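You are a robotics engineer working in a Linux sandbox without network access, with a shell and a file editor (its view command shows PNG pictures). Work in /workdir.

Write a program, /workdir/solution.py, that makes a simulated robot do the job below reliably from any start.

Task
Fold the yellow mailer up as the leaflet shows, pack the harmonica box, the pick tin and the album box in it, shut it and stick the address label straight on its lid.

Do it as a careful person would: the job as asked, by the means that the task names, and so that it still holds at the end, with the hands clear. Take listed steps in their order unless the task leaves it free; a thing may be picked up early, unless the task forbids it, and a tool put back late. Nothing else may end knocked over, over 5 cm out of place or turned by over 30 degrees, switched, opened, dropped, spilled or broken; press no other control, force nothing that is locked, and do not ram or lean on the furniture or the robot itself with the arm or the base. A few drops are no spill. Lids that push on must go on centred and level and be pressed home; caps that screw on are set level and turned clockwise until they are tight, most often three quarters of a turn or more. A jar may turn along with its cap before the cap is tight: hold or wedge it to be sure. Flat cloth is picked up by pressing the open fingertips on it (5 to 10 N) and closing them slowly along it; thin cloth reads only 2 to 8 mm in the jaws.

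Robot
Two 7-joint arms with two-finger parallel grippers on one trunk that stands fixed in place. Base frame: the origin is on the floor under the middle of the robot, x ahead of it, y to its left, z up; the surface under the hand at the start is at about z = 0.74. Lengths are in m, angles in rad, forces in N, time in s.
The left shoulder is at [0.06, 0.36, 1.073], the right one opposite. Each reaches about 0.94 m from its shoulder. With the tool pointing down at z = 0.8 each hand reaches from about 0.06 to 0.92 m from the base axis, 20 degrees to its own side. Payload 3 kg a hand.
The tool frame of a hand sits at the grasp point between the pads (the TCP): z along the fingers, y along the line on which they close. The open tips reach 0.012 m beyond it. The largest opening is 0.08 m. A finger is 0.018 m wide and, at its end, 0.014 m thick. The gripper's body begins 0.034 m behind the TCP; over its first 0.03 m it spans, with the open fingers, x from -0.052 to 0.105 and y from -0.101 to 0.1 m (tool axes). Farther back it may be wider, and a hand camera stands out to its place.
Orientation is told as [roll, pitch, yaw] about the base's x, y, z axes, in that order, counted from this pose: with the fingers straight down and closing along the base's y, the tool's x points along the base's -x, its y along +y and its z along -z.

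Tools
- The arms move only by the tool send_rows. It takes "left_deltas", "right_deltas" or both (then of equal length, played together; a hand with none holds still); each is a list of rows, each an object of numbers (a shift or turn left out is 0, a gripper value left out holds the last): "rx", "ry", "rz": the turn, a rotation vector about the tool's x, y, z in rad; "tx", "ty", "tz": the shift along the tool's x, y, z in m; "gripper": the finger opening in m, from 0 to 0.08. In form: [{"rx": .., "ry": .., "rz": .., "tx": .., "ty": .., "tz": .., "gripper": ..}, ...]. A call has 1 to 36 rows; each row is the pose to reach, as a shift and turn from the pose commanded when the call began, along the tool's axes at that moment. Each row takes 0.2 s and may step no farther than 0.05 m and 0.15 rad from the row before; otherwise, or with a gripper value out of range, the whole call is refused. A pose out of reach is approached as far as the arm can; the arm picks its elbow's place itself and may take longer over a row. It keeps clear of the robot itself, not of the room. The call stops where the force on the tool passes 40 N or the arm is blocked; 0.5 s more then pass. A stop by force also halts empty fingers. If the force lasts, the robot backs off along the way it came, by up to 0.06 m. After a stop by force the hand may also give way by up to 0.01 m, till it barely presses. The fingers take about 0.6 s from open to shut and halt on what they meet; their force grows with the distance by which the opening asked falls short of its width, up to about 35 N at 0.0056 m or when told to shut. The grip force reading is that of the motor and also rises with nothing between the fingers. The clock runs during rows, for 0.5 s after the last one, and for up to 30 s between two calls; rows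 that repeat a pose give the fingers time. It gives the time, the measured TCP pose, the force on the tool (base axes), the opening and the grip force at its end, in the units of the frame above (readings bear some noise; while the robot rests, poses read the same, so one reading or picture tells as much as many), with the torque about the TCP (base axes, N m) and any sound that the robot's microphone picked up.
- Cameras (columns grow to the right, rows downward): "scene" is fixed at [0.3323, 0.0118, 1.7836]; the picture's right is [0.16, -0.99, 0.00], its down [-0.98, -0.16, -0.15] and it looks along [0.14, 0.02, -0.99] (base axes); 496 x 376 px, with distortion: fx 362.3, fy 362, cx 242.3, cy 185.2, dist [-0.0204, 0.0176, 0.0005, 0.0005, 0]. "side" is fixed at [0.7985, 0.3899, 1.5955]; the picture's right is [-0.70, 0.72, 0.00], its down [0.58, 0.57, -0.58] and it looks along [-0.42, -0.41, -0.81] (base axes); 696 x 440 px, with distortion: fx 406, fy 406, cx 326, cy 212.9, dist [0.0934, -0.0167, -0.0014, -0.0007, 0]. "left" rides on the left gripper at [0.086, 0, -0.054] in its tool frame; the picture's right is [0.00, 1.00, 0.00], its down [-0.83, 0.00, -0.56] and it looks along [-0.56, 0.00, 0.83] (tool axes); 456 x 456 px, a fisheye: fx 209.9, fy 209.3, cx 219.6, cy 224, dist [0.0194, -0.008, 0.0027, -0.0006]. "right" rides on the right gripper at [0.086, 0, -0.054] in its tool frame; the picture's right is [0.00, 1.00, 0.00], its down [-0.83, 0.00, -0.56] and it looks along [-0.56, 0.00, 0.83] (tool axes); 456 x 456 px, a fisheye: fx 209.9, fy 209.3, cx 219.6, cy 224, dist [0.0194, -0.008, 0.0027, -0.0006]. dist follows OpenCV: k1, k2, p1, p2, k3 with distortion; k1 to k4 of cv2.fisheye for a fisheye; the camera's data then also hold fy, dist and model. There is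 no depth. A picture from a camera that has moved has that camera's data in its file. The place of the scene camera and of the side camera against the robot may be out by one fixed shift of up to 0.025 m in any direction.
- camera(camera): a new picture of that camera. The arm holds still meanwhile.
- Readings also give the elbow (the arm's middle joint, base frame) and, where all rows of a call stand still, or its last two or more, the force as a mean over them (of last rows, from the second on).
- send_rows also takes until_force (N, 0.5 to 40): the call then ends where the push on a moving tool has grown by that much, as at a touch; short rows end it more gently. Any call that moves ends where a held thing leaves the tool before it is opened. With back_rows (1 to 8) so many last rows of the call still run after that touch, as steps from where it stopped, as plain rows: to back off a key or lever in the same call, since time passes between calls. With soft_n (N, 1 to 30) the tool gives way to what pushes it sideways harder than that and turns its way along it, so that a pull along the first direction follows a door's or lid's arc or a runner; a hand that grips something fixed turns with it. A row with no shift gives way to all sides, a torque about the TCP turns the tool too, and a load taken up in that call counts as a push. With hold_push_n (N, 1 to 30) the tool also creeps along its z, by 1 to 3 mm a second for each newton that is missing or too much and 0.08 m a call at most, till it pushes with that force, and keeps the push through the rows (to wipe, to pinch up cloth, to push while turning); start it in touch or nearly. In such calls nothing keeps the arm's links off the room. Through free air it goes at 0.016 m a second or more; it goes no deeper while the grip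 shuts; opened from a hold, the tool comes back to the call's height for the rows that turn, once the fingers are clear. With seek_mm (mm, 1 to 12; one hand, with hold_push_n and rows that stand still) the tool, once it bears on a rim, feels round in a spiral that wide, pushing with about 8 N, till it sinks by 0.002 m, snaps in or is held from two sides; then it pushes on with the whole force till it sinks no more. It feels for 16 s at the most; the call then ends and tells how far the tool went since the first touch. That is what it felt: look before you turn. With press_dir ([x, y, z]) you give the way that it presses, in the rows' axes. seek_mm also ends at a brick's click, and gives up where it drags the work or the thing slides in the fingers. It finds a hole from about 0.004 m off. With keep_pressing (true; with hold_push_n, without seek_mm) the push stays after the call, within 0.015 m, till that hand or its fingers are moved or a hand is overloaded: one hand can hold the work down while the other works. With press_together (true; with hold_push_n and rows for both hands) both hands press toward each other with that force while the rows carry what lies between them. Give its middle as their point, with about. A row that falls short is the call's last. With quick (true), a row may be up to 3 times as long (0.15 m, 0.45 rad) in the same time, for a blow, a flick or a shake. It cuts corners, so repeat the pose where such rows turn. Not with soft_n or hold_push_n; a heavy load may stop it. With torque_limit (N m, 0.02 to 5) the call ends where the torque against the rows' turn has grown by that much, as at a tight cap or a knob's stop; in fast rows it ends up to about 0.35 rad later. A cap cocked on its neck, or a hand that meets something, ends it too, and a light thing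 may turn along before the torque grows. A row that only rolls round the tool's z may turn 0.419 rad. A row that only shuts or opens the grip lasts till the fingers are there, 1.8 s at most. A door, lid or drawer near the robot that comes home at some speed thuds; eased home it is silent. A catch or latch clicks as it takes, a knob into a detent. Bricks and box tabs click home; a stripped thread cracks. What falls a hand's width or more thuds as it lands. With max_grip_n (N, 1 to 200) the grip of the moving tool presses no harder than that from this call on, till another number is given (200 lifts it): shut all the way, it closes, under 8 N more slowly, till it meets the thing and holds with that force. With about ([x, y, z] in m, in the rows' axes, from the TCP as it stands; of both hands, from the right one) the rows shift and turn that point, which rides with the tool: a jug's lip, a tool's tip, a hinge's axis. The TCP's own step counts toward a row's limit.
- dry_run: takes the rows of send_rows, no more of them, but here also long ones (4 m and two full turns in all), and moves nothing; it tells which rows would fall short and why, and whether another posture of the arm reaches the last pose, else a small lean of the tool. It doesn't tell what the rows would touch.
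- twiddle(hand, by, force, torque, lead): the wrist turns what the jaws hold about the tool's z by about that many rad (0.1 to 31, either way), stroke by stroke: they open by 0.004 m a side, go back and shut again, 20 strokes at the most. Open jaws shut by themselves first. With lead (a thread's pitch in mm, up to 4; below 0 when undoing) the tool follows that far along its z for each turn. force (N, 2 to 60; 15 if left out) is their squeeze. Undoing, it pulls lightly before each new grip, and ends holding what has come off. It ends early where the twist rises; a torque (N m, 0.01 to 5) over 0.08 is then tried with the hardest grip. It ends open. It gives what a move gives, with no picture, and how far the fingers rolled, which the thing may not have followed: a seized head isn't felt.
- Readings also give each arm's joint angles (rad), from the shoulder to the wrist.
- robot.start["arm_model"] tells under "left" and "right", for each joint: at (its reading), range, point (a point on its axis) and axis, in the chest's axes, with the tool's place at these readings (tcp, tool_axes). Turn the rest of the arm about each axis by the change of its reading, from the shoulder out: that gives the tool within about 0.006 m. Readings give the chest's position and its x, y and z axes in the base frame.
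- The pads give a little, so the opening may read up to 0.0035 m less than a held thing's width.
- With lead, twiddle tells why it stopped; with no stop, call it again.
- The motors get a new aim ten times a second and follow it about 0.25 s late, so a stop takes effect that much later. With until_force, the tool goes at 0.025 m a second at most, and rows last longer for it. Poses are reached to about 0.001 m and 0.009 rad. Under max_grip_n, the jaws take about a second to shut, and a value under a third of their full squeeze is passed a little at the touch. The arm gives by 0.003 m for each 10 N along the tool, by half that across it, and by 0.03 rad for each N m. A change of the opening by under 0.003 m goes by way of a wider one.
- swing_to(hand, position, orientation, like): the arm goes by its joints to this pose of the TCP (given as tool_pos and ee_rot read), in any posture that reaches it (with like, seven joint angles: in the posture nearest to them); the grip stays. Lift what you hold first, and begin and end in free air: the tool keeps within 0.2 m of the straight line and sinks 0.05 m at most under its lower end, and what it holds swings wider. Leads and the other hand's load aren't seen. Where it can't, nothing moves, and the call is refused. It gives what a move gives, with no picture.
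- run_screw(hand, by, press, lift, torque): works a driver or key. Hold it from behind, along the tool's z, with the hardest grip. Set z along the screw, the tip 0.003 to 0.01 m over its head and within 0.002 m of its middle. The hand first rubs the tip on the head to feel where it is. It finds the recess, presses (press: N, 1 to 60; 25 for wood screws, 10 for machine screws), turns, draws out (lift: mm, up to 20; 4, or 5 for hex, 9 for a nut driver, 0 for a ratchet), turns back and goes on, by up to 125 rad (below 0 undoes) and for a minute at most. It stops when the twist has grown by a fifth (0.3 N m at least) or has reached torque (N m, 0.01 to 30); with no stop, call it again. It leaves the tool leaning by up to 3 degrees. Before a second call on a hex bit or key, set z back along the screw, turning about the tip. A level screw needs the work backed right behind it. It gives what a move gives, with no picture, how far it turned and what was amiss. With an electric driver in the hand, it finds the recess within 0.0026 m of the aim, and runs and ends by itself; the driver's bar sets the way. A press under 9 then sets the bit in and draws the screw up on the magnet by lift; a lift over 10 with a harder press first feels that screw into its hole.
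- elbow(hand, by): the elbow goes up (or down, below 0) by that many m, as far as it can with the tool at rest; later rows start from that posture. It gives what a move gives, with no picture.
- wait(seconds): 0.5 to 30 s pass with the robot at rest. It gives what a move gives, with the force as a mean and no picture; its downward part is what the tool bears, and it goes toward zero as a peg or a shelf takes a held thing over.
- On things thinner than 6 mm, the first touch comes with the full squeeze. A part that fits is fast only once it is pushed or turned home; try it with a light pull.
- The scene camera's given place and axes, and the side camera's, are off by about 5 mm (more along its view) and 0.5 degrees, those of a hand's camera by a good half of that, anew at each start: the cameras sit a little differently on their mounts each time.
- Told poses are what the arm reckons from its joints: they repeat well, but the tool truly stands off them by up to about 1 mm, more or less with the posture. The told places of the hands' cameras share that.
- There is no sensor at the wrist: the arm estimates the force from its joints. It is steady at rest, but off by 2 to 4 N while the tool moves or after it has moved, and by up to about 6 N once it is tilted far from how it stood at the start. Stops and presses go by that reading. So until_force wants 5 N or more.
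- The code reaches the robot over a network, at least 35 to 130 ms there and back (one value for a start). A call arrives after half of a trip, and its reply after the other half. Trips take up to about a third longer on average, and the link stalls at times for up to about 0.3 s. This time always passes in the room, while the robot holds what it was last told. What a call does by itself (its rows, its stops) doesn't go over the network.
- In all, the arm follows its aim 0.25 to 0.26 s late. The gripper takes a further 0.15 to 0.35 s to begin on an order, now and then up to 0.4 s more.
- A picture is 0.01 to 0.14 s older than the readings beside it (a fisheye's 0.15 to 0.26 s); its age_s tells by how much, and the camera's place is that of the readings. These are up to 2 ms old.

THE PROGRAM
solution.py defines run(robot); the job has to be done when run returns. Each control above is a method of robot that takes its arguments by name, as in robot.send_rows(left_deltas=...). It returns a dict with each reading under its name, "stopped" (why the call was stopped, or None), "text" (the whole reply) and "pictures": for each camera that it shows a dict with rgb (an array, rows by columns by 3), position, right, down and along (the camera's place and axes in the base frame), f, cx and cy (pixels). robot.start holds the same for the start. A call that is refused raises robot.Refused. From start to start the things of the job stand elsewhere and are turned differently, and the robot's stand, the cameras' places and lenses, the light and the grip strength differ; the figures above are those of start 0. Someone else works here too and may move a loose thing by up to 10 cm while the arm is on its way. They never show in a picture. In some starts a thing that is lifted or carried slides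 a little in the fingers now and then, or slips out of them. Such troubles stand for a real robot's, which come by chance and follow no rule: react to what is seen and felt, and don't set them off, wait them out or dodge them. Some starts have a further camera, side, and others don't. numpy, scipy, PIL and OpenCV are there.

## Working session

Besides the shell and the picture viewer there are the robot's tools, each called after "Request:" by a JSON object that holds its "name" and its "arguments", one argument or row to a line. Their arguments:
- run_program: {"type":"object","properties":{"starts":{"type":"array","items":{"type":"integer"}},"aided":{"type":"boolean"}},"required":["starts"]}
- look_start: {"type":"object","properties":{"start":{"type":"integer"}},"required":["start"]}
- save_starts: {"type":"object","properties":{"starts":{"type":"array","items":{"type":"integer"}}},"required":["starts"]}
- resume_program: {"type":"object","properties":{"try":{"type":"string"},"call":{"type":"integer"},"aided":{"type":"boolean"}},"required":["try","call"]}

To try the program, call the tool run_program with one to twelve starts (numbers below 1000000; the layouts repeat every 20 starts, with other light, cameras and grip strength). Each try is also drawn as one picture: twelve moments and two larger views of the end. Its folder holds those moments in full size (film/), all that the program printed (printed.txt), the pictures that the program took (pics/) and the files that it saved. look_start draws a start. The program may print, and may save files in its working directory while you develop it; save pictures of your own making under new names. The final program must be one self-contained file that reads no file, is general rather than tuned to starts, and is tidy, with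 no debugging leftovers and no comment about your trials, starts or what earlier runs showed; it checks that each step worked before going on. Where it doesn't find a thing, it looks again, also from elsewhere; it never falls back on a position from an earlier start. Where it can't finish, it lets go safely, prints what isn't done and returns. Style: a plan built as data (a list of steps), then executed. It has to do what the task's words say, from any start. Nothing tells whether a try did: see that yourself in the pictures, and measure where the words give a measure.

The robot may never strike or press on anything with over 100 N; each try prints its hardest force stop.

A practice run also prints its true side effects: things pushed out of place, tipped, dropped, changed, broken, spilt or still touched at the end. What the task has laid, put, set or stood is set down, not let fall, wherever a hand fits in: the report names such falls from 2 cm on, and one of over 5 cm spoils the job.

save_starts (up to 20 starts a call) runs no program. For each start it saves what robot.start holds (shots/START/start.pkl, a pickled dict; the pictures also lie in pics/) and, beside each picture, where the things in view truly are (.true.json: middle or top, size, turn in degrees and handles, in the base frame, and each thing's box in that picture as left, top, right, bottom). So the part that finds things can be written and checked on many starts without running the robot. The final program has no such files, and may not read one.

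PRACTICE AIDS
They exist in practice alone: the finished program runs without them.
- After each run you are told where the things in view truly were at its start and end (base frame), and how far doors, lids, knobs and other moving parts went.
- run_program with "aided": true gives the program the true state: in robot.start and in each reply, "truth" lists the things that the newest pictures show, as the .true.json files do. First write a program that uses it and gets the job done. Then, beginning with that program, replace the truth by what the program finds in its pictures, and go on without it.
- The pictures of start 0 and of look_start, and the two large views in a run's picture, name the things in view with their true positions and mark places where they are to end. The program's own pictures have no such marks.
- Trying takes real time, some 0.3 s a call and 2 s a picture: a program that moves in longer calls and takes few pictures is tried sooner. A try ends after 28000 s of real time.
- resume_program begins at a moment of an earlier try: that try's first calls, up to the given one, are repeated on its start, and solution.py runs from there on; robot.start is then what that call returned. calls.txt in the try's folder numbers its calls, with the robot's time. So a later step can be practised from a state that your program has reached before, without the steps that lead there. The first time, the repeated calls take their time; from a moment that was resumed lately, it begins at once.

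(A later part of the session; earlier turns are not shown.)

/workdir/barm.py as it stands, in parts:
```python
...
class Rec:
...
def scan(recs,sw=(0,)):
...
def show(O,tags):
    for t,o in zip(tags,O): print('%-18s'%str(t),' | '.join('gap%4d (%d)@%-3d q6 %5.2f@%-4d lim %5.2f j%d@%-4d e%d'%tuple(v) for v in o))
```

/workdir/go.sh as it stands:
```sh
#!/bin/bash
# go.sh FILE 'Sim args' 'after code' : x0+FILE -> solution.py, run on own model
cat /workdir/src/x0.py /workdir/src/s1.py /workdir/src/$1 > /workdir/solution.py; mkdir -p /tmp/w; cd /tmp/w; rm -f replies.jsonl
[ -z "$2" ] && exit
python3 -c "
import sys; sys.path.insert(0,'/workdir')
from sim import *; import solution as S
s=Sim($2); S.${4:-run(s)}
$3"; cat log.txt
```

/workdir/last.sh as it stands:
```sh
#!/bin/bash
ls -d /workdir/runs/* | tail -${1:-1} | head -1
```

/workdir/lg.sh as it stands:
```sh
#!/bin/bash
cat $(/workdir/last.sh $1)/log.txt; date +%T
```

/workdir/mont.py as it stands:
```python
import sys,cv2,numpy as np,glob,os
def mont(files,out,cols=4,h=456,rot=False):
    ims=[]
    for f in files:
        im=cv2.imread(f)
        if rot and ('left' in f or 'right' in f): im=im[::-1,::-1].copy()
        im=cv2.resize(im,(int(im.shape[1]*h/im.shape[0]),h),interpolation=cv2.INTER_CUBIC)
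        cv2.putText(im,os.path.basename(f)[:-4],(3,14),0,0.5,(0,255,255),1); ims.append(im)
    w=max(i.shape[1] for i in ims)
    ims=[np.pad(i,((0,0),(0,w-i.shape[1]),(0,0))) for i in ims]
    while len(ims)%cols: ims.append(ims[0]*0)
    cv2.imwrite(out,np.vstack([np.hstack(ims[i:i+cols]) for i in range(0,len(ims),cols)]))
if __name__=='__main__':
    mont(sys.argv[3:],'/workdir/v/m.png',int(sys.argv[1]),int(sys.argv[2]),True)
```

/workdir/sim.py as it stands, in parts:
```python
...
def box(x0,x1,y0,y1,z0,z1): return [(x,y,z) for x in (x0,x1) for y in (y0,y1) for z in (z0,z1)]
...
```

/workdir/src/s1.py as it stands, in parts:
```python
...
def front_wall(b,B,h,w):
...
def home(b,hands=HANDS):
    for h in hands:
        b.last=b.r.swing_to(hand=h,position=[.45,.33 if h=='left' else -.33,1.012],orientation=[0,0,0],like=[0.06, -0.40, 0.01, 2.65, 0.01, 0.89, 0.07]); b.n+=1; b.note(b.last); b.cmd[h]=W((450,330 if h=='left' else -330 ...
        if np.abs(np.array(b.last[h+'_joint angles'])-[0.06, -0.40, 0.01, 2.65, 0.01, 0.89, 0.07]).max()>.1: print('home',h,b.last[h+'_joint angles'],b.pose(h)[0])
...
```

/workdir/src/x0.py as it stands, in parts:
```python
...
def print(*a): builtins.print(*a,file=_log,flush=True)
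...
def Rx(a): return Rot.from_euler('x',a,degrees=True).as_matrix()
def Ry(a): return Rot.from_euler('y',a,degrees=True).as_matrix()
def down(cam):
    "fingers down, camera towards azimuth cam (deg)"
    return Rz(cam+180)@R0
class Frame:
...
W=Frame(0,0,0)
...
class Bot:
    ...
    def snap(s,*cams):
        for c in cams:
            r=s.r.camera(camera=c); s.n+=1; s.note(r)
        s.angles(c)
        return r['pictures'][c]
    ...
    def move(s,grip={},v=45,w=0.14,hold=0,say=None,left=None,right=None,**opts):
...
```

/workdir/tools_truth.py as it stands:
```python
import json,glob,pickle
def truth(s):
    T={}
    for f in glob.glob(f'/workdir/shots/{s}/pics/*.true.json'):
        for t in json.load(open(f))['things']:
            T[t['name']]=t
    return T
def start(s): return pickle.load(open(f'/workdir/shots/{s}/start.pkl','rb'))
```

View /workdir/v/m.png

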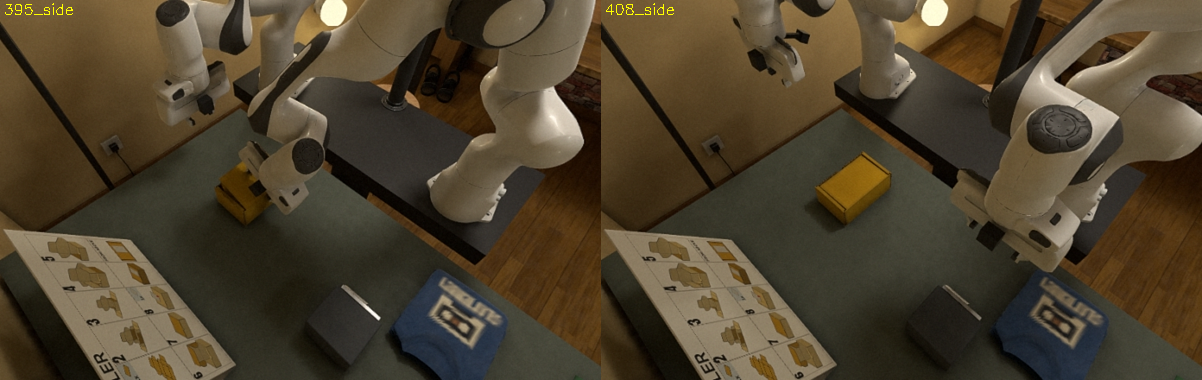

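```bash
cd /workdir && cat > src/e13.py <<'E'
def lab(b):
    t=b.T['address label']; print('label',t['centre'],t['yaw'],t['tilt'],t['foot_top_z'],[n for n in b.fresh if 'label' in n])
def run(robot,sim=False):
    b=Bot(robot); L,R='left','right'; b.snap('side'); B=b.box(); t=b.T['address label']; A=b.F=Frame(t['centre'][0]*1000,t['centre'][1]*1000,t['yaw'])
    home(b)
    b.move(left=A((0,10,150),down(-90))); b.snap(L)
    def P(y,z,p=32,g=None): return A((0,y,z),Rx(90-p)@down(180),(0,0,4),g)
    b.move(left=[A((0,-80,190),down(180)),P(-90,120,50)],right=A((110,-30,90),Ry(35)@down(0)),grip={L:30}); b.snap(R,L)
    b.move(left=[P(-66,86)],v=15,say='near'); b.snap(R,L,'side'); print(b.last['left_joint angles'],b.last['right_joint angles'])
E
./go.sh e13.py; cat > /tmp/w/k3.py <<'E'
import sys; sys.path.insert(0,'/workdir')
from barm import *; from solution import *; import builtins; print=builtins.print
from tools_truth import truth
for cam in (180,0):
  recs=[];tags=[]
  for s in range(20):
    t=truth(s).get('address label')
    if not t: continue
    A=Frame(t['centre'][0]*1000,t['centre'][1]*1000,t['yaw']); r=Rec(); b=Bot(r)
    def P(y,z,p=32,g=None): return A((0,y,z),Rx(90-p)@down(cam),(0,0,4),g)
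    b.move(left=[A((0,10,150),down(-90)),A((0,-80,190),down(cam)),P(-90,120,50),P(-66,86),P(-36,78)]); recs.append(r); tags.append((s,*map(int,A.o[:2]),int(A.yaw)))
  print(cam); show(scan(recs)[::2],tags[::2])
print(tags)
E
cd /tmp/w && python3 k3.py
```

```text
180
(0, 527, 345, -90) gap 429 (55)@1   q6 -1.51@-1   lim -0.93 j6@-1   e447
(2, 542, 223, -87) gap 346 (55)@1   q6  0.06@-1   lim  0.23 j4@-1   e380
(4, 587, 274, -105) gap 378 (58)@1   q6 -0.04@-1   lim -9.00 j1@-1   e362
(6, 598, 300, -66) gap 383 (55)@1   q6  0.26@-1   lim  0.39 j4@1    e362
(8, 644, 381, -63) gap 433 (55)@1   q6  0.20@-1   lim  0.39 j4@1    e367
(10, 674, 129, -82) gap 274 (68)@1   q6  0.27@-1   lim  0.39 j4@1    e362
(12, 604, 349, -102) gap 429 (55)@1   q6  0.02@-1   lim -9.00 j1@-1   e362
(14, 699, 291, -79) gap 404 (58)@1   q6  0.01@-1   lim  0.27 j5@-1   e362
(16, 672, 337, -64) gap 402 (68)@1   q6  0.23@-1   lim  0.39 j4@1    e362
(18, 577, 395, -90) gap 436 (55)@1   q6 -1.30@-1   lim -9.00 j1@-1   e547
0
(0, 527, 345, -90) gap 429 (55)@1   q6 -1.50@-1   lim -0.92 j6@-1   e391
(2, 542, 223, -87) gap 329 (88)@1   q6  0.07@-1   lim -2.32 j7@-1   e368
(4, 587, 274, -105) gap 378 (58)@1   q6 -0.04@-1   lim -9.00 j1@-1   e362
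(6, 598, 300, -66) gap 383 (68)@1   q6  0.25@-1   lim -2.35 j7@-1   e362
(8, 644, 381, -63) gap 400 (35)@1   q6  0.12@-1   lim -2.51 j7@-1   e364
(10, 674, 129, -82) gap 207 (32)@1   q6 -0.55@-1   lim -1.83 j7@-1   e362
(12, 604, 349, -102) gap 429 (55)@1   q6  0.03@-1   lim  0.05 j5@-1   e363
(14, 699, 291, -79) gap 264 (32)@1   q6 -0.76@-1   lim -0.75 j7@-1   e362
(16, 672, 337, -64) gap 339 (35)@1   q6  0.06@-1   lim -2.57 j7@-1   e362
(18, 577, 395, -90) gap 436 (55)@1   q6 -1.30@-1   lim -9.00 j1@-1   e544
[(0, 527, 345, -90), (1, 636, 344, -70), (2, 542, 223, -87), (3, 692, 309, -102), (4, 587, 274, -105), (5, 684, 320, -66), (6, 598, 300, -66), (7, 595, 294, -113), (8, 644, 381, -63), (9, 638, 314, -70), (10, 674, 129, -82), (11, 661, 320, -103), (12, 604, 349, -102), (13, 659, 280, -91), (14, 699, 291, -79), (15, 693, 288, -81), (16, 672, 337, -64), (17, 601, 265, -59), (18, 577, 395, -90), (19, 527, 345, -90)]
```

```bash
cd /workdir && cat > src/e13.py <<'E'
def lab(b):
    t=b.T['address label']; print('label',t['centre'],t['yaw'],t['tilt'],t['foot_top_z'],t['size'],[n for n in b.fresh if 'label' in n])
def run(robot,sim=False):
    b=Bot(robot); L,R='left','right'; home(b); b.snap('scene'); B=b.box(); t=b.T['address label']; A=b.F=Frame(t['centre'][0]*1000,t['centre'][1]*1000,t['yaw'])
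    b.move(left=A((0,0,140),down(-90))); b.snap(L)
    def P(y,z,p=32,g=None): return A((0,y,z),Rx(90-p)@down(180),(0,0,6),g)
    b.move(left=[A((0,-80,190),down(180)),P(-90,120,50)],right=A((95,-40,45),Ry(-15)@down(0)),grip={L:30}); b.snap(R)
    b.move(left=[P(-66,84),P(-35,76)],v=8,say='near'); b.snap(R,L); lab(b)
    b.move(grip={L:0},hold=4,say='pinch'); print(b.last['left_gripper_width']); b.snap(R,L); lab(b)
    b.move(left=[P(-40,90)],v=3,say='peel'); b.snap(R); lab(b)
    b.move(left=[P(-50,150)],v=5,say='lift'); b.snap(R,L); lab(b)
    b.move(left=[P(-50,150,5)],v=5,say='level'); b.snap(R,L); lab(b); print(b.last['left_gripper_width'],b.last['left_joint angles'])
E
./go.sh e13.py
```

```text
(no output)
```

Request:
{"name": "run_program", "arguments": {
  "starts": [10],
  "aided": true
}}

```text
start 10: the program ran to its end; ended at 17 s after 21 calls; force stops 0; side effects: none; picture: runs/027_start10/film.png
truly, at the start (base frame, m): yellow mailer middle [0.495, -0.134, 0.742], turned 50.0 degrees; harmonica box middle [0.56, -0.349, 0.75], turned 170.0 degrees; yellow mailer inside top [0.492, -0.131, 0.743], turned 50.0 degrees; pick tin middle [0.741, -0.255, 0.748], turned 37.0 degrees; album box middle [0.708, -0.463, 0.748], turned -13.0 degrees; address label middle [0.674, 0.129, 0.815], turned -82.0 degrees; yellow mailer right back ear middle [0.496, 0.009, 0.742], turned to -0.0 degrees (shut 90.0, open 0.0); yellow mailer right lid wing middle [0.422, 0.062, 0.742], turned to -0.0 degrees (shut 90.0, open 0.0); yellow mailer right outer wall middle [0.575, -0.038, 0.742], turned to -0.0 degrees (shut 90.0, open 0.0); yellow mailer right wall top middle [0.6, -0.009, 0.742], turned to -0.0 degrees (shut 90.0, open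 0.0); yellow mailer back wall middle [0.425, -0.075, 0.742], turned to -0.0 degrees (shut 90.0, open 0.0); yellow mailer lid middle [0.355, -0.017, 0.742], turned to -0.0 degrees (shut 90.0, open 0.0); yellow mailer right inner wall middle [0.624, 0.021, 0.742], turned to -0.0 degrees (shut 90.0, open 0.0); yellow mailer tuck flap middle [0.289, 0.039, 0.741], turned to 0.0 degrees (shut 90.0, open 0.0); label feeder middle [0.712, 0.134, 0.777], turned -82.0 degrees; yellow mailer right front ear middle [0.636, -0.107, 0.742], turned to -0.0 degrees (shut 90.0, open 0.0)
truly, at the end (base frame, m): yellow mailer middle [0.495, -0.134, 0.742], turned 50.0 degrees; harmonica box middle [0.56, -0.349, 0.75], turned 170.0 degrees; yellow mailer inside top [0.492, -0.131, 0.743], turned 50.0 degrees; pick tin middle [0.741, -0.255, 0.748], turned 37.0 degrees; album box middle [0.708, -0.463, 0.748], turned -13.0 degrees; address label middle [0.674, 0.129, 0.815], turned -82.0 degrees; yellow mailer right wall top middle [0.6, -0.009, 0.742], turned to -0.0 degrees (shut 90.0, open 0.0); yellow mailer right outer wall middle [0.575, -0.038, 0.742], turned to -0.0 degrees (shut 90.0, open 0.0); yellow mailer right inner wall middle [0.624, 0.021, 0.742], turned to -0.0 degrees (shut 90.0, open 0.0); yellow mailer right front ear middle [0.636, -0.107, 0.742], turned to -0.0 degrees (shut 90.0, open 0.0); yellow mailer right back ear middle [0.496, 0.009, 0.742], turned to -0.0 degrees (shut 90.0, open 0.0); label feeder middle [0.712, 0.134, 0.777], turned -82.0 degrees; yellow mailer front wall middle [0.566, -0.192, 0.742], turned to -0.0 degrees (shut 90.0, open 0.0); yellow mailer back wall middle [0.425, -0.075, 0.742], turned to -0.0 degrees (shut 90.0, open 0.0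); yellow mailer right lid wing middle [0.422, 0.062, 0.742], turned to -0.0 degrees (shut 90.0, open 0.0); folded blue t-shirt middle [0.5, 0.311, 0.771], turned -89.0 degrees
truly, parts that move: yellow mailer right back ear turns from 90 (shut) to 0 (open) degrees: -0 at the start, -0 to -0 on the way, -0 at the end; yellow mailer right lid wing turns from 90 (shut) to 0 (open) degrees: -0 at the start, -0 to -0 on the way, -0 at the end; yellow mailer right outer wall turns from 90 (shut) to 0 (open) degrees: -0 at the start, -0 to -0 on the way, -0 at the end; yellow mailer right wall top turns from 90 (shut) to 0 (open) degrees: -0 at the start, -0 to -0 on the way, -0 at the end; yellow mailer back wall turns from 90 (shut) to 0 (open) degrees: -0 at the start, -0 to -0 on the way, -0 at the end; yellow mailer lid turns from 90 (shut) to 0 (open) degrees: -0 at the start, -0 to -0 on the way, -0 at the end; yellow mailer right inner wall turns from 90 (shut) to 0 (open) degrees: -0 at the start, -0 to -0 on the way, -0 at the end; yellow mailer tuck flap turns from 90 (shut) to 0 (open) degrees: 0 at the start, 0 to 0 on the way, 0 at the end
```

```bash
cd /workdir && ./lg.sh | cut -c1-220; F=$(ls $(./last.sh)/pics/*.png | grep -v 000_ | grep -v scene); python3 mont.py 4 420 $F
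```

```text
  # 3 box=(495,-134,0)/50/0
6  l e(0,26,70) F(2,3,0) r e(53,-39,35) F(1,1,0)
   >> ['right hand out of reach, approached as far as the arm can: row 11 (row 11: the arm would meet the other arm; short by 0.003 m and 0.017 rad)']
8 near l e(0,-30,69) F(2,0,0)
   >> ['left hand out of reach, approached as far as the arm can: row 7 (row 7: the arm would meet the other arm; short by 0.008 m and 0.07 rad)']
label [0.674, 0.129, 0.815] -82.0 0 [0.814, 0.816] [0.062, 0.088, 0.0] ['address label', 'label feeder']
0.0
label [0.674, 0.129, 0.815] -82.0 0 [0.814, 0.816] [0.062, 0.088, 0.0] ['address label', 'label feeder']
14 peel l e(0,-25,55) F(2,0,2)
   >> ['left hand out of reach, approached as far as the arm can: row 2 (row 2: the arm would meet the other arm; short by 0.006 m and 0.052 rad)']
label [0.674, 0.129, 0.815] -82.0 0 [0.814, 0.816] [0.062, 0.088, 0.0] ['address label', 'label feeder']
16 lift l e(0,-15,-5) F(2,0,2)
   >> ['left hand out of reach, approached as far as the arm can: row 1 (row 1: the arm would meet the other arm; short by 0.003 m and 0.122 rad)']
label [0.674, 0.129, 0.815] -82.0 0 [0.814, 0.816] [0.062, 0.088, 0.0] ['address label', 'label feeder']
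19 level l e(0,-14,-2) F(2,1,2)
   >> ['left hand out of reach, approached as far as the arm can: row 1 (row 1: the arm would meet the other arm; short by 0.002 m and 0.14 rad)']
label [0.674, 0.129, 0.815] -82.0 0 [0.814, 0.816] [0.062, 0.088, 0.0] ['address label', 'label feeder']
0.0 [-0.771, 0.991, 1.333, 2.157, -1.662, 1.073, 0.166]
18:10:01
```

View /workdir/v/m.png

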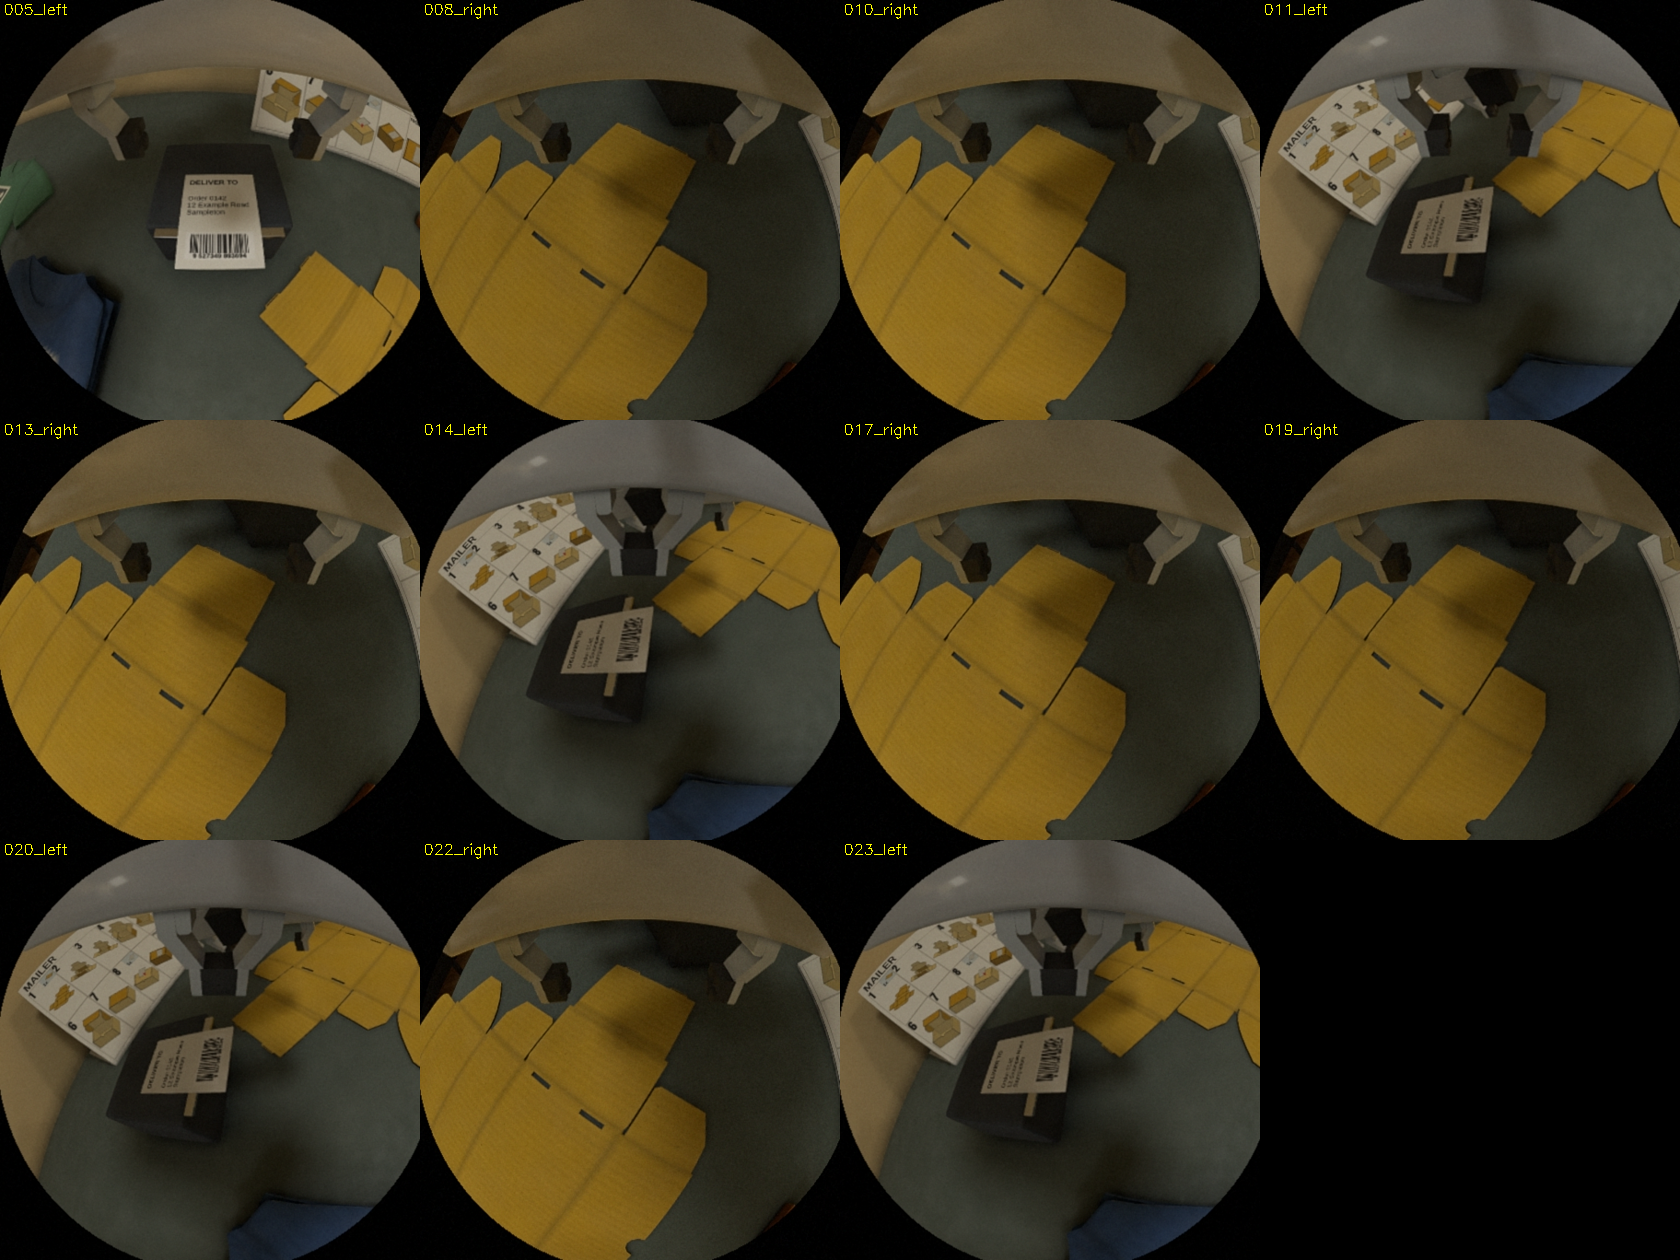

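```bash
cd /workdir && cat > src/e13.py <<'E'
def lab(b):
    t=b.T['address label']; print('label',t['centre'],t['yaw'],t['tilt'],t['foot_top_z'],t['size'],'address label' in b.fresh)
def run(robot,sim=False):
    b=Bot(robot); L,R='left','right'; home(b); b.snap('scene'); B=b.box(); t=b.T['address label']; A=b.F=Frame(t['centre'][0]*1000,t['centre'][1]*1000,t['yaw'])
    def P(y,z,p=32,g=None): return A((0,y,z),Rx(90-p)@down(180),(0,0,6),g)
    b.move(left=[A((0,-80,190),down(180)),P(-90,120,50)],grip={L:30})
    b.move(left=[P(-66,84),P(-35,76)],v=8,say='near'); b.snap(L); lab(b)
    b.move(grip={L:0},hold=4,say='pinch'); print(b.last['left_gripper_width']); b.snap(L); lab(b)
    b.move(left=[P(-40,90)],v=3,say='peel'); b.snap(L); lab(b)
    b.move(left=[P(-45,115)],v=3,say='peel'); b.snap(L); lab(b)
    b.move(left=[P(-50,160)],v=5,say='lift'); b.snap(L); lab(b)
    b.move(left=[P(-50,160,5)],v=5,say='level'); b.snap(L,'scene'); lab(b); print(b.last['left_gripper_width'],b.last['left_joint angles'])
E
./go.sh e13.py
```

```text
(no output)
```

Request:
{"name": "run_program", "arguments": {
  "starts": [10],
  "aided": true
}}

```text
start 10: the program ran to its end; ended at 20 s after 17 calls; force stops 0; side effects: order label is still touched; picture: runs/028_start10/film.png
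truly, at the start (base frame, m): yellow mailer middle [0.495, -0.134, 0.742], turned 50.0 degrees; harmonica box middle [0.56, -0.349, 0.75], turned 170.0 degrees; yellow mailer inside top [0.492, -0.131, 0.743], turned 50.0 degrees; pick tin middle [0.741, -0.255, 0.748], turned 37.0 degrees; album box middle [0.708, -0.463, 0.748], turned -13.0 degrees; address label middle [0.674, 0.129, 0.815], turned -82.0 degrees; yellow mailer right back ear middle [0.496, 0.009, 0.742], turned to -0.0 degrees (shut 90.0, open 0.0); yellow mailer right lid wing middle [0.422, 0.062, 0.742], turned to -0.0 degrees (shut 90.0, open 0.0); yellow mailer right outer wall middle [0.575, -0.038, 0.742], turned to -0.0 degrees (shut 90.0, open 0.0); yellow mailer right wall top middle [0.6, -0.009, 0.742], turned to -0.0 degrees (shut 90.0, open 0.0); yellow mailer back wall middle [0.425, -0.075, 0.742], turned to -0.0 degrees (shut 90.0, open 0.0); yellow mailer lid middle [0.355, -0.017, 0.742], turned to -0.0 degrees (shut 90.0, open 0.0); yellow mailer right inner wall middle [0.624, 0.021, 0.742], turned to -0.0 degrees (shut 90.0, open 0.0); yellow mailer tuck flap middle [0.289, 0.039, 0.741], turned to 0.0 degrees (shut 90.0, open 0.0); label feeder middle [0.712, 0.134, 0.777], turned -82.0 degrees; yellow mailer right front ear middle [0.636, -0.107, 0.742], turned to -0.0 degrees (shut 90.0, open 0.0)
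truly, at the end (base frame, m): yellow mailer middle [0.495, -0.134, 0.742], turned 50.0 degrees; harmonica box middle [0.56, -0.349, 0.75], turned 170.0 degrees; yellow mailer inside top [0.492, -0.131, 0.743], turned 50.0 degrees; pick tin middle [0.741, -0.255, 0.748], turned 37.0 degrees; album box middle [0.708, -0.463, 0.748], turned -13.0 degrees; address label middle [0.659, 0.126, 0.893], turned -82.0 degrees; label feeder middle [0.712, 0.134, 0.777], turned -82.0 degrees; yellow mailer right inner wall middle [0.624, 0.021, 0.742], turned to -0.0 degrees (shut 90.0, open 0.0); yellow mailer right wall top middle [0.6, -0.009, 0.742], turned to -0.0 degrees (shut 90.0, open 0.0); yellow mailer right outer wall middle [0.575, -0.038, 0.742], turned to -0.0 degrees (shut 90.0, open 0.0); yellow mailer right back ear middle [0.496, 0.009, 0.742], turned to -0.0 degrees (shut 90.0, open 0.0); folded blue t-shirt middle [0.5, 0.311, 0.771], turned -89.0 degrees; yellow mailer right lid wing middle [0.422, 0.062, 0.742], turned to -0.0 degrees (shut 90.0, open 0.0); folded blue t-shirt middle [0.51, 0.315, 0.75], turned -91.0 degrees; yellow mailer right front ear middle [0.636, -0.107, 0.742], turned to -0.0 degrees (shut 90.0, open 0.0); yellow mailer left front ear middle [0.495, -0.276, 0.742], turned to 0.0 degrees (shut 90.0, open 0.0)
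truly, parts that move: yellow mailer right back ear turns from 90 (shut) to 0 (open) degrees: -0 at the start, -0 to -0 on the way, -0 at the end; yellow mailer right lid wing turns from 90 (shut) to 0 (open) degrees: -0 at the start, -0 to -0 on the way, -0 at the end; yellow mailer right outer wall turns from 90 (shut) to 0 (open) degrees: -0 at the start, -0 to -0 on the way, -0 at the end; yellow mailer right wall top turns from 90 (shut) to 0 (open) degrees: -0 at the start, -0 to -0 on the way, -0 at the end; yellow mailer back wall turns from 90 (shut) to 0 (open) degrees: -0 at the start, -0 to -0 on the way, -0 at the end; yellow mailer lid turns from 90 (shut) to 0 (open) degrees: -0 at the start, -0 to -0 on the way, -0 at the end; yellow mailer right inner wall turns from 90 (shut) to 0 (open) degrees: -0 at the start, -0 to -0 on the way, -0 at the end; yellow mailer tuck flap turns from 90 (shut) to 0 (open) degrees: 0 at the start, 0 to 0 on the way, 0 at the end
```

```bash
cd /workdir && ./lg.sh | cut -c1-220; F=$(ls $(./last.sh)/pics/*.png | grep -v 000_ | grep -v scene); python3 - $F <<'E'
import sys,cv2,numpy as np
ims=[cv2.resize(np.rot90(cv2.imread(f),-1)[110:330,170:410].copy(),None,fx=1.7,fy=1.7,interpolation=cv2.INTER_CUBIC) for f in sys.argv[1:]]
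cv2.imwrite('v/m.png',np.clip(np.vstack([np.hstack(ims[:3]),np.hstack(ims[3:6])])*1.5,0,255))
E
```

```text
  # 3 box=(495,-134,0)/50/0
label [0.674, 0.129, 0.815] -82.0 0 [0.814, 0.816] [0.062, 0.088, 0.0] True
7 pinch l e(0,2,9) F(0,0,19)
0.0003
label [0.675, 0.129, 0.822] -82.0 0 [0.815, 0.83] [0.062, 0.088, 0.0] True
label [0.668, 0.128, 0.825] -82.0 9 [0.815, 0.836] [0.062, 0.088, 0.0] True
label [0.659, 0.126, 0.838] -82.0 31 [0.815, 0.861] [0.062, 0.088, 0.0] True
label [0.651, 0.126, 0.879] -82.0 38 [0.852, 0.905] [0.062, 0.088, 0.0] True
label [0.659, 0.126, 0.893] -82.0 13 [0.884, 0.901] [0.062, 0.088, 0.0] True
0.0003 [1.103, 0.501, -0.508, 2.283, -2.253, 1.031, 1.414]
18:15:03[ WARN:0@0.171] global loadsave.cpp:1063 imwrite_ Unsupported depth image for selected encoder is fallbacked to CV_8U.
```

View /workdir/v/m.png

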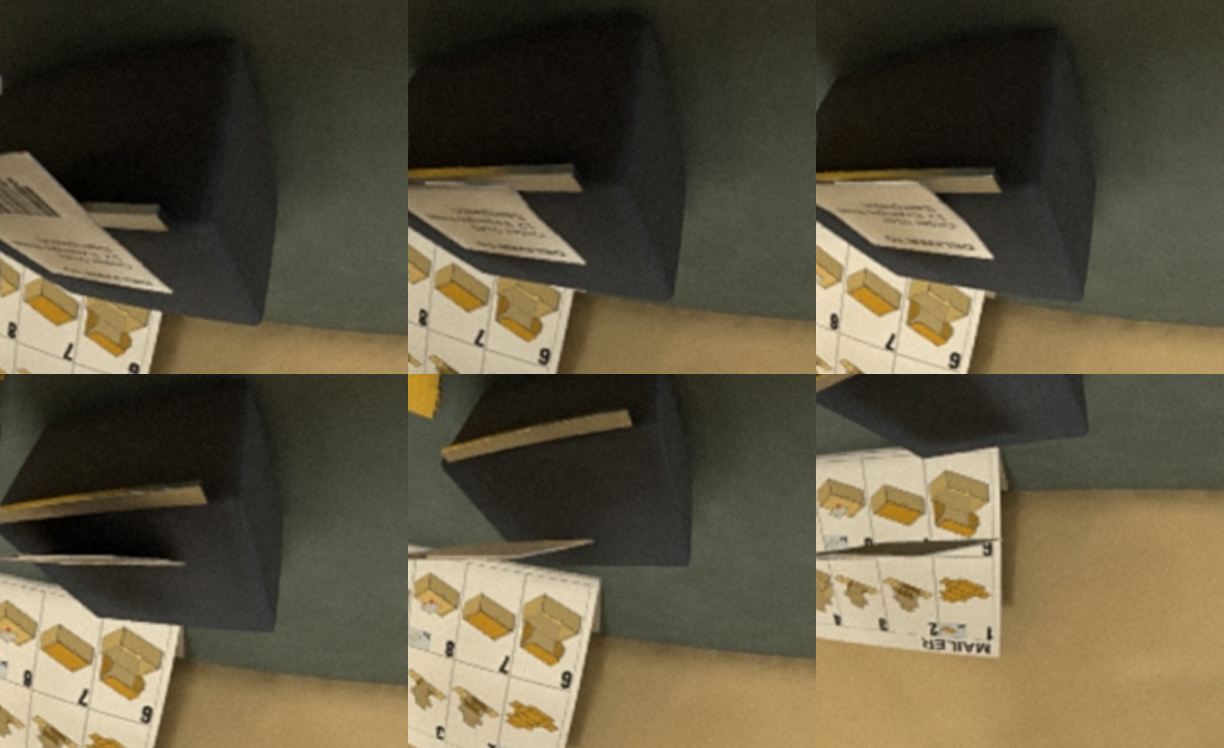

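```bash
cd /workdir
cat > /tmp/w/k4.py <<'E'
import sys; sys.path.insert(0,'/workdir')
from barm import *; from solution import *; import builtins; print=builtins.print
from tools_truth import truth
recs=[];tags=[]
def azi(h,cam):
    c=-105 if h=='right' else 105; e=(cam-c+180)%360-180+c; s=-180 if h=='right' else 180
    return np.linspace(s,e,4)[1:]
for s in range(20):
    t=truth(s)['yellow mailer']; B=Frame(t['centre'][0]*1000,t['centre'][1]*1000,t['yaw'])
    for h,w in (('left','right'),('right','left')):
        r=Rec(); b=Bot(r)
        b.move(**{k:[W((450,330 if k=='left' else -330,260),down(a)) for a in azi(k,B.yaw+c)] for k,c in ((h,90),(w,-90))})
        front_wall(b,B,h,w); recs.append(r); tags.append('%d %d,%d,%d %s'%(s,*B.o[:2],B.yaw,w[0]))
O=scan(recs)
for i in np.argsort([int(t.split()[1].split(',')[2]) for t in tags[::2]]): print('%-20s'%tags[2*i][:-2],' | '.join('gap%4d (%d)@%-2d q6 %5.2f@%-3d lim %5.2f j%d@%-3d'%tuple(O[2*i+k,0,:8]) for k in (0,1)))
E
cd /tmp/w && time python3 k4.py
```

```text
3 516,-26,-126       gap -81 (56)@11 q6  0.17@6   lim -0.40 j7@8   | gap  29 (88)@9  q6 -0.48@-11 lim  0.10 j6@-11
17 448,53,-112       gap -36 (56)@11 q6  0.17@6   lim -0.43 j7@8   | gap   1 (65)@12 q6 -0.99@-11 lim -0.42 j6@-11
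15 398,-8,-107       gap -17 (56)@11 q6 -0.02@8   lim -0.71 j7@8   | gap -16 (65)@9  q6  0.11@-4  lim -0.46 j7@-11
9 471,91,-97         gap -27 (56)@11 q6  0.06@8   lim -0.23 j7@8   | gap -36 (65)@9  q6 -0.10@-11 lim -0.71 j7@-11
7 490,-28,-89        gap  -4 (56)@12 q6 -0.47@8   lim  0.11 j6@8   | gap -19 (65)@11 q6  0.25@-9  lim -0.08 j7@-11
16 414,11,-85        gap  18 (56)@11 q6 -0.47@8   lim  0.10 j6@8   | gap -11 (65)@9  q6  0.19@-4  lim -0.33 j7@-11
12 378,45,-81        gap  29 (88)@9  q6 -0.46@8   lim  0.11 j6@8   | gap -19 (65)@9  q6  0.14@-4  lim -0.44 j7@-11
5 469,-60,-79        gap  29 (88)@9  q6 -0.66@8   lim -0.21 j1@11  | gap -33 (65)@11 q6  0.38@-4  lim -0.11 j7@-11
4 411,-15,-78        gap  29 (88)@9  q6 -0.63@8   lim -0.55 j1@11  | gap -13 (65)@11 q6  0.27@-4  lim -0.29 j7@-11
6 372,4,-77          gap  29 (88)@9  q6 -0.61@8   lim -0.69 j1@11  | gap -11 (65)@9  q6  0.23@-4  lim -0.39 j7@-11
8 405,11,-77         gap  29 (88)@9  q6 -0.58@8   lim -0.01 j6@8   | gap -12 (65)@11 q6  0.23@-4  lim -0.34 j7@-11
11 405,-75,-74       gap  29 (88)@9  q6 -0.85@8   lim -0.45 j1@11  | gap  -8 (65)@2  q6  0.40@-5  lim -0.25 j7@-11
2 391,-49,-60        gap  29 (88)@9  q6 -0.89@8   lim -9.00 j1@11  | gap -39 (65)@2  q6  0.42@-5  lim -0.38 j7@-11
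1 459,9,-38          gap  29 (88)@9  q6 -0.48@11  lim  0.09 j6@11  | gap -79 (65)@2  q6  0.47@-6  lim -0.45 j7@-9 
19 480,-84,9         gap   9 (55)@9  q6  0.07@-5  lim  0.38 j4@-2  | gap -76 (56)@2  q6  0.76@2   lim -9.00 j1@-8 
18 526,64,17         gap -18 (55)@9  q6  0.19@-9  lim  0.38 j4@-2  | gap -86 (55)@8  q6  0.66@-5  lim -0.55 j7@5  
14 559,24,20         gap  -7 (55)@9  q6  0.11@-11 lim  0.39 j4@1   | gap -90 (55)@9  q6  0.76@2   lim -9.00 j1@-8 
13 495,-75,21        gap  29 (55)@5  q6 -0.07@-5  lim  0.37 j4@-2  | gap -76 (55)@11 q6  0.71@2   lim -9.00 j1@-8 
10 495,-134,50       gap  29 (88)@9  q6 -0.08@-6  lim  0.35 j4@-2  | gap -78 (56)@3  q6  0.50@2   lim -9.00 j1@-3 
0 486,79,138         gap -68 (65)@12 q6  0.60@-2  lim -9.00 j1@8   | gap  29 (88)@9  q6 -0.20@6   lim  0.34 j4@2  
real	0m5.133s
user	0m2.702s
sys	0m0.319s
```

```bash
cd /tmp/w && sed -i '/^O=scan/,$d' k4.py && cat >> k4.py <<'E'
O=scan(recs,(-20,25,45,65))
for i in np.argsort([int(t.split()[1].split(',')[2]) for t in tags[::2]]):
  k=int(not -95<int(tags[2*i].split()[1].split(',')[2])<90)
  print('%-20s'%tags[2*i+k],' | '.join('g%4d q6 %5.2f lim %5.2f j%d'%tuple(o[[0,3,5,6]]) for o in O[2*i+k]))
E
python3 k4.py
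```

```text
3 516,-26,-126 l     g  29 q6  0.01 lim  0.08 j7 | g  29 q6 -0.41 lim  0.16 j6 | g  29 q6  0.16 lim -0.25 j1 | g  29 q6  0.70 lim  0.04 j2
17 448,53,-112 l     g  29 q6 -0.56 lim -0.30 j3 | g  29 q6 -0.54 lim -0.08 j1 | g  29 q6  0.07 lim -0.87 j1 | g  29 q6  0.60 lim  0.05 j7
15 398,-8,-107 l     g  29 q6 -0.41 lim -0.10 j3 | g  29 q6 -0.32 lim -0.37 j1 | g  29 q6 -0.35 lim -0.20 j1 | g  29 q6  0.40 lim -0.25 j1
9 471,91,-97 l       g  29 q6 -0.44 lim -0.01 j3 | g  29 q6 -0.41 lim -0.21 j1 | g  29 q6  0.15 lim -0.82 j1 | g  29 q6  0.55 lim -0.12 j7
7 490,-28,-89 r      g -69 q6 -0.78 lim -0.83 j3 | g -31 q6 -0.79 lim -0.21 j6 | g -24 q6 -0.77 lim -0.19 j6 | g  29 q6  0.52 lim -0.25 j7
16 414,11,-85 r      g -42 q6 -0.75 lim -0.88 j3 | g  29 q6 -0.54 lim  0.03 j6 | g  -6 q6 -0.73 lim -0.15 j6 | g  29 q6  0.40 lim -0.44 j7
12 378,45,-81 r      g -31 q6 -0.75 lim -9.00 j1 | g  29 q6 -0.49 lim -0.04 j1 | g   3 q6 -0.74 lim -0.16 j6 | g  29 q6  0.36 lim -0.48 j7
5 469,-60,-79 r      g -44 q6 -0.68 lim -0.58 j3 | g   0 q6 -0.92 lim -0.34 j6 | g  29 q6 -0.05 lim -0.60 j1 | g  29 q6  0.56 lim -0.01 j7
4 411,-15,-78 r      g -44 q6 -0.68 lim -0.74 j3 | g  -6 q6 -0.78 lim -0.20 j6 | g  13 q6 -0.67 lim -0.24 j5 | g  29 q6  0.44 lim -0.29 j7
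6 372,4,-77 r        g -37 q6 -0.68 lim -0.84 j3 | g  -4 q6 -0.72 lim -0.14 j6 | g  17 q6 -0.67 lim -0.25 j5 | g  29 q6  0.34 lim -0.45 j7
8 405,11,-77 r       g -44 q6 -0.71 lim -0.83 j3 | g  -8 q6 -0.73 lim -0.15 j6 | g   9 q6 -0.70 lim -0.15 j5 | g  29 q6  0.44 lim -0.31 j7
11 405,-75,-74 r     g -29 q6 -0.61 lim -0.29 j5 | g  28 q6 -1.07 lim -0.50 j6 | g  24 q6 -0.61 lim -9.00 j1 | g  29 q6  0.51 lim -0.05 j7
2 391,-49,-60 r      g -37 q6 -0.60 lim -0.28 j5 | g  29 q6 -1.11 lim -0.53 j6 | g  29 q6 -1.09 lim -9.00 j1 | g  29 q6  0.59 lim  0.06 j2
1 459,9,-38 r        g  29 q6 -0.53 lim  0.05 j6 | g  29 q6 -0.01 lim  0.20 j1 | g  29 q6  0.17 lim  0.12 j1 | g  29 q6  0.63 lim  0.05 j2
19 480,-84,9 r       g  29 q6 -0.03 lim  0.39 j4 | g  29 q6 -0.00 lim -0.43 j1 | g  29 q6  0.49 lim  0.11 j1 | g  29 q6  0.84 lim  0.04 j2
18 526,64,17 r       g  29 q6 -0.07 lim  0.39 j4 | g  29 q6 -0.06 lim -0.08 j1 | g  29 q6  0.51 lim  0.17 j1 | g  29 q6  0.87 lim  0.05 j2
14 559,24,20 r       g  29 q6 -0.03 lim  0.39 j4 | g  29 q6 -0.00 lim -0.18 j1 | g  29 q6  0.49 lim  0.21 j1 | g  29 q6  0.85 lim  0.02 j2
13 495,-75,21 r      g  29 q6 -0.11 lim  0.38 j4 | g  29 q6 -0.09 lim -0.60 j1 | g  29 q6  0.44 lim  0.06 j1 | g  29 q6  0.82 lim  0.01 j2
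10 495,-134,50 r     g  29 q6  0.17 lim  0.37 j4 | g  29 q6 -0.00 lim  0.36 j1 | g  29 q6  0.45 lim -0.37 j1 | g  29 q6  0.83 lim -0.04 j1
0 486,79,138 l       g  29 q6 -0.20 lim  0.36 j4 | g  29 q6  0.13 lim  0.34 j1 | g  29 q6  0.40 lim -0.14 j1 | g  29 q6  0.82 lim -0.03 j2
```

```bash
cd /workdir
cat > src/e14.py <<'E'
def run(robot,sim=False):
    b=Bot(robot); L,R='left','right'; home(b)
    b.move(left=W((450,220,320),down(180)),right=W((450,-220,320),down(180)),grip={L:0,R:0},hold=2); b.snap(L,R); B=b.box(); c=B.o+B.R@[0,50,0]-[0,0,740]
    H={h:W((450,330*s,260),down(180)) for h,s in ((L,1),(R,-1))}
    b.move(left=W(c+[0,70,210],down(90)),right=H[R],hold=2); b.snap(L)
    b.move(left=W(c+[70,20,210],down(0)),hold=2); b.snap(L)
    b.move(left=[W((480,250,260),down(90)),H[L]])
    b.move(right=W(c+[0,-70,210],down(-90)),hold=2); b.snap(R)
    b.move(right=W(c+[70,-20,210],down(0)),hold=2); b.snap(R)
    b.move(right=[W((480,-250,260),down(-90))])
    t=b.T['address label']; A=Frame(t['centre'][0]*1000,t['centre'][1]*1000,t['yaw'])
    b.move(left=A((0,0,140),down(-90)),hold=2); b.snap(L); b.move(left=H[L])
    for n in ('harmonica box','pick tin','album box'):
        t=b.T[n]; I=Frame(t['centre'][0]*1000,t['centre'][1]*1000,(t['yaw']-170)%180+170)
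        b.move(right=I((0,0,80),down(0)),grip={R:75},hold=2); b.snap(R)
    json.dump(b.T,open('truth.json','w'))
E
./go.sh e14.py
```

```text
(no output)
```

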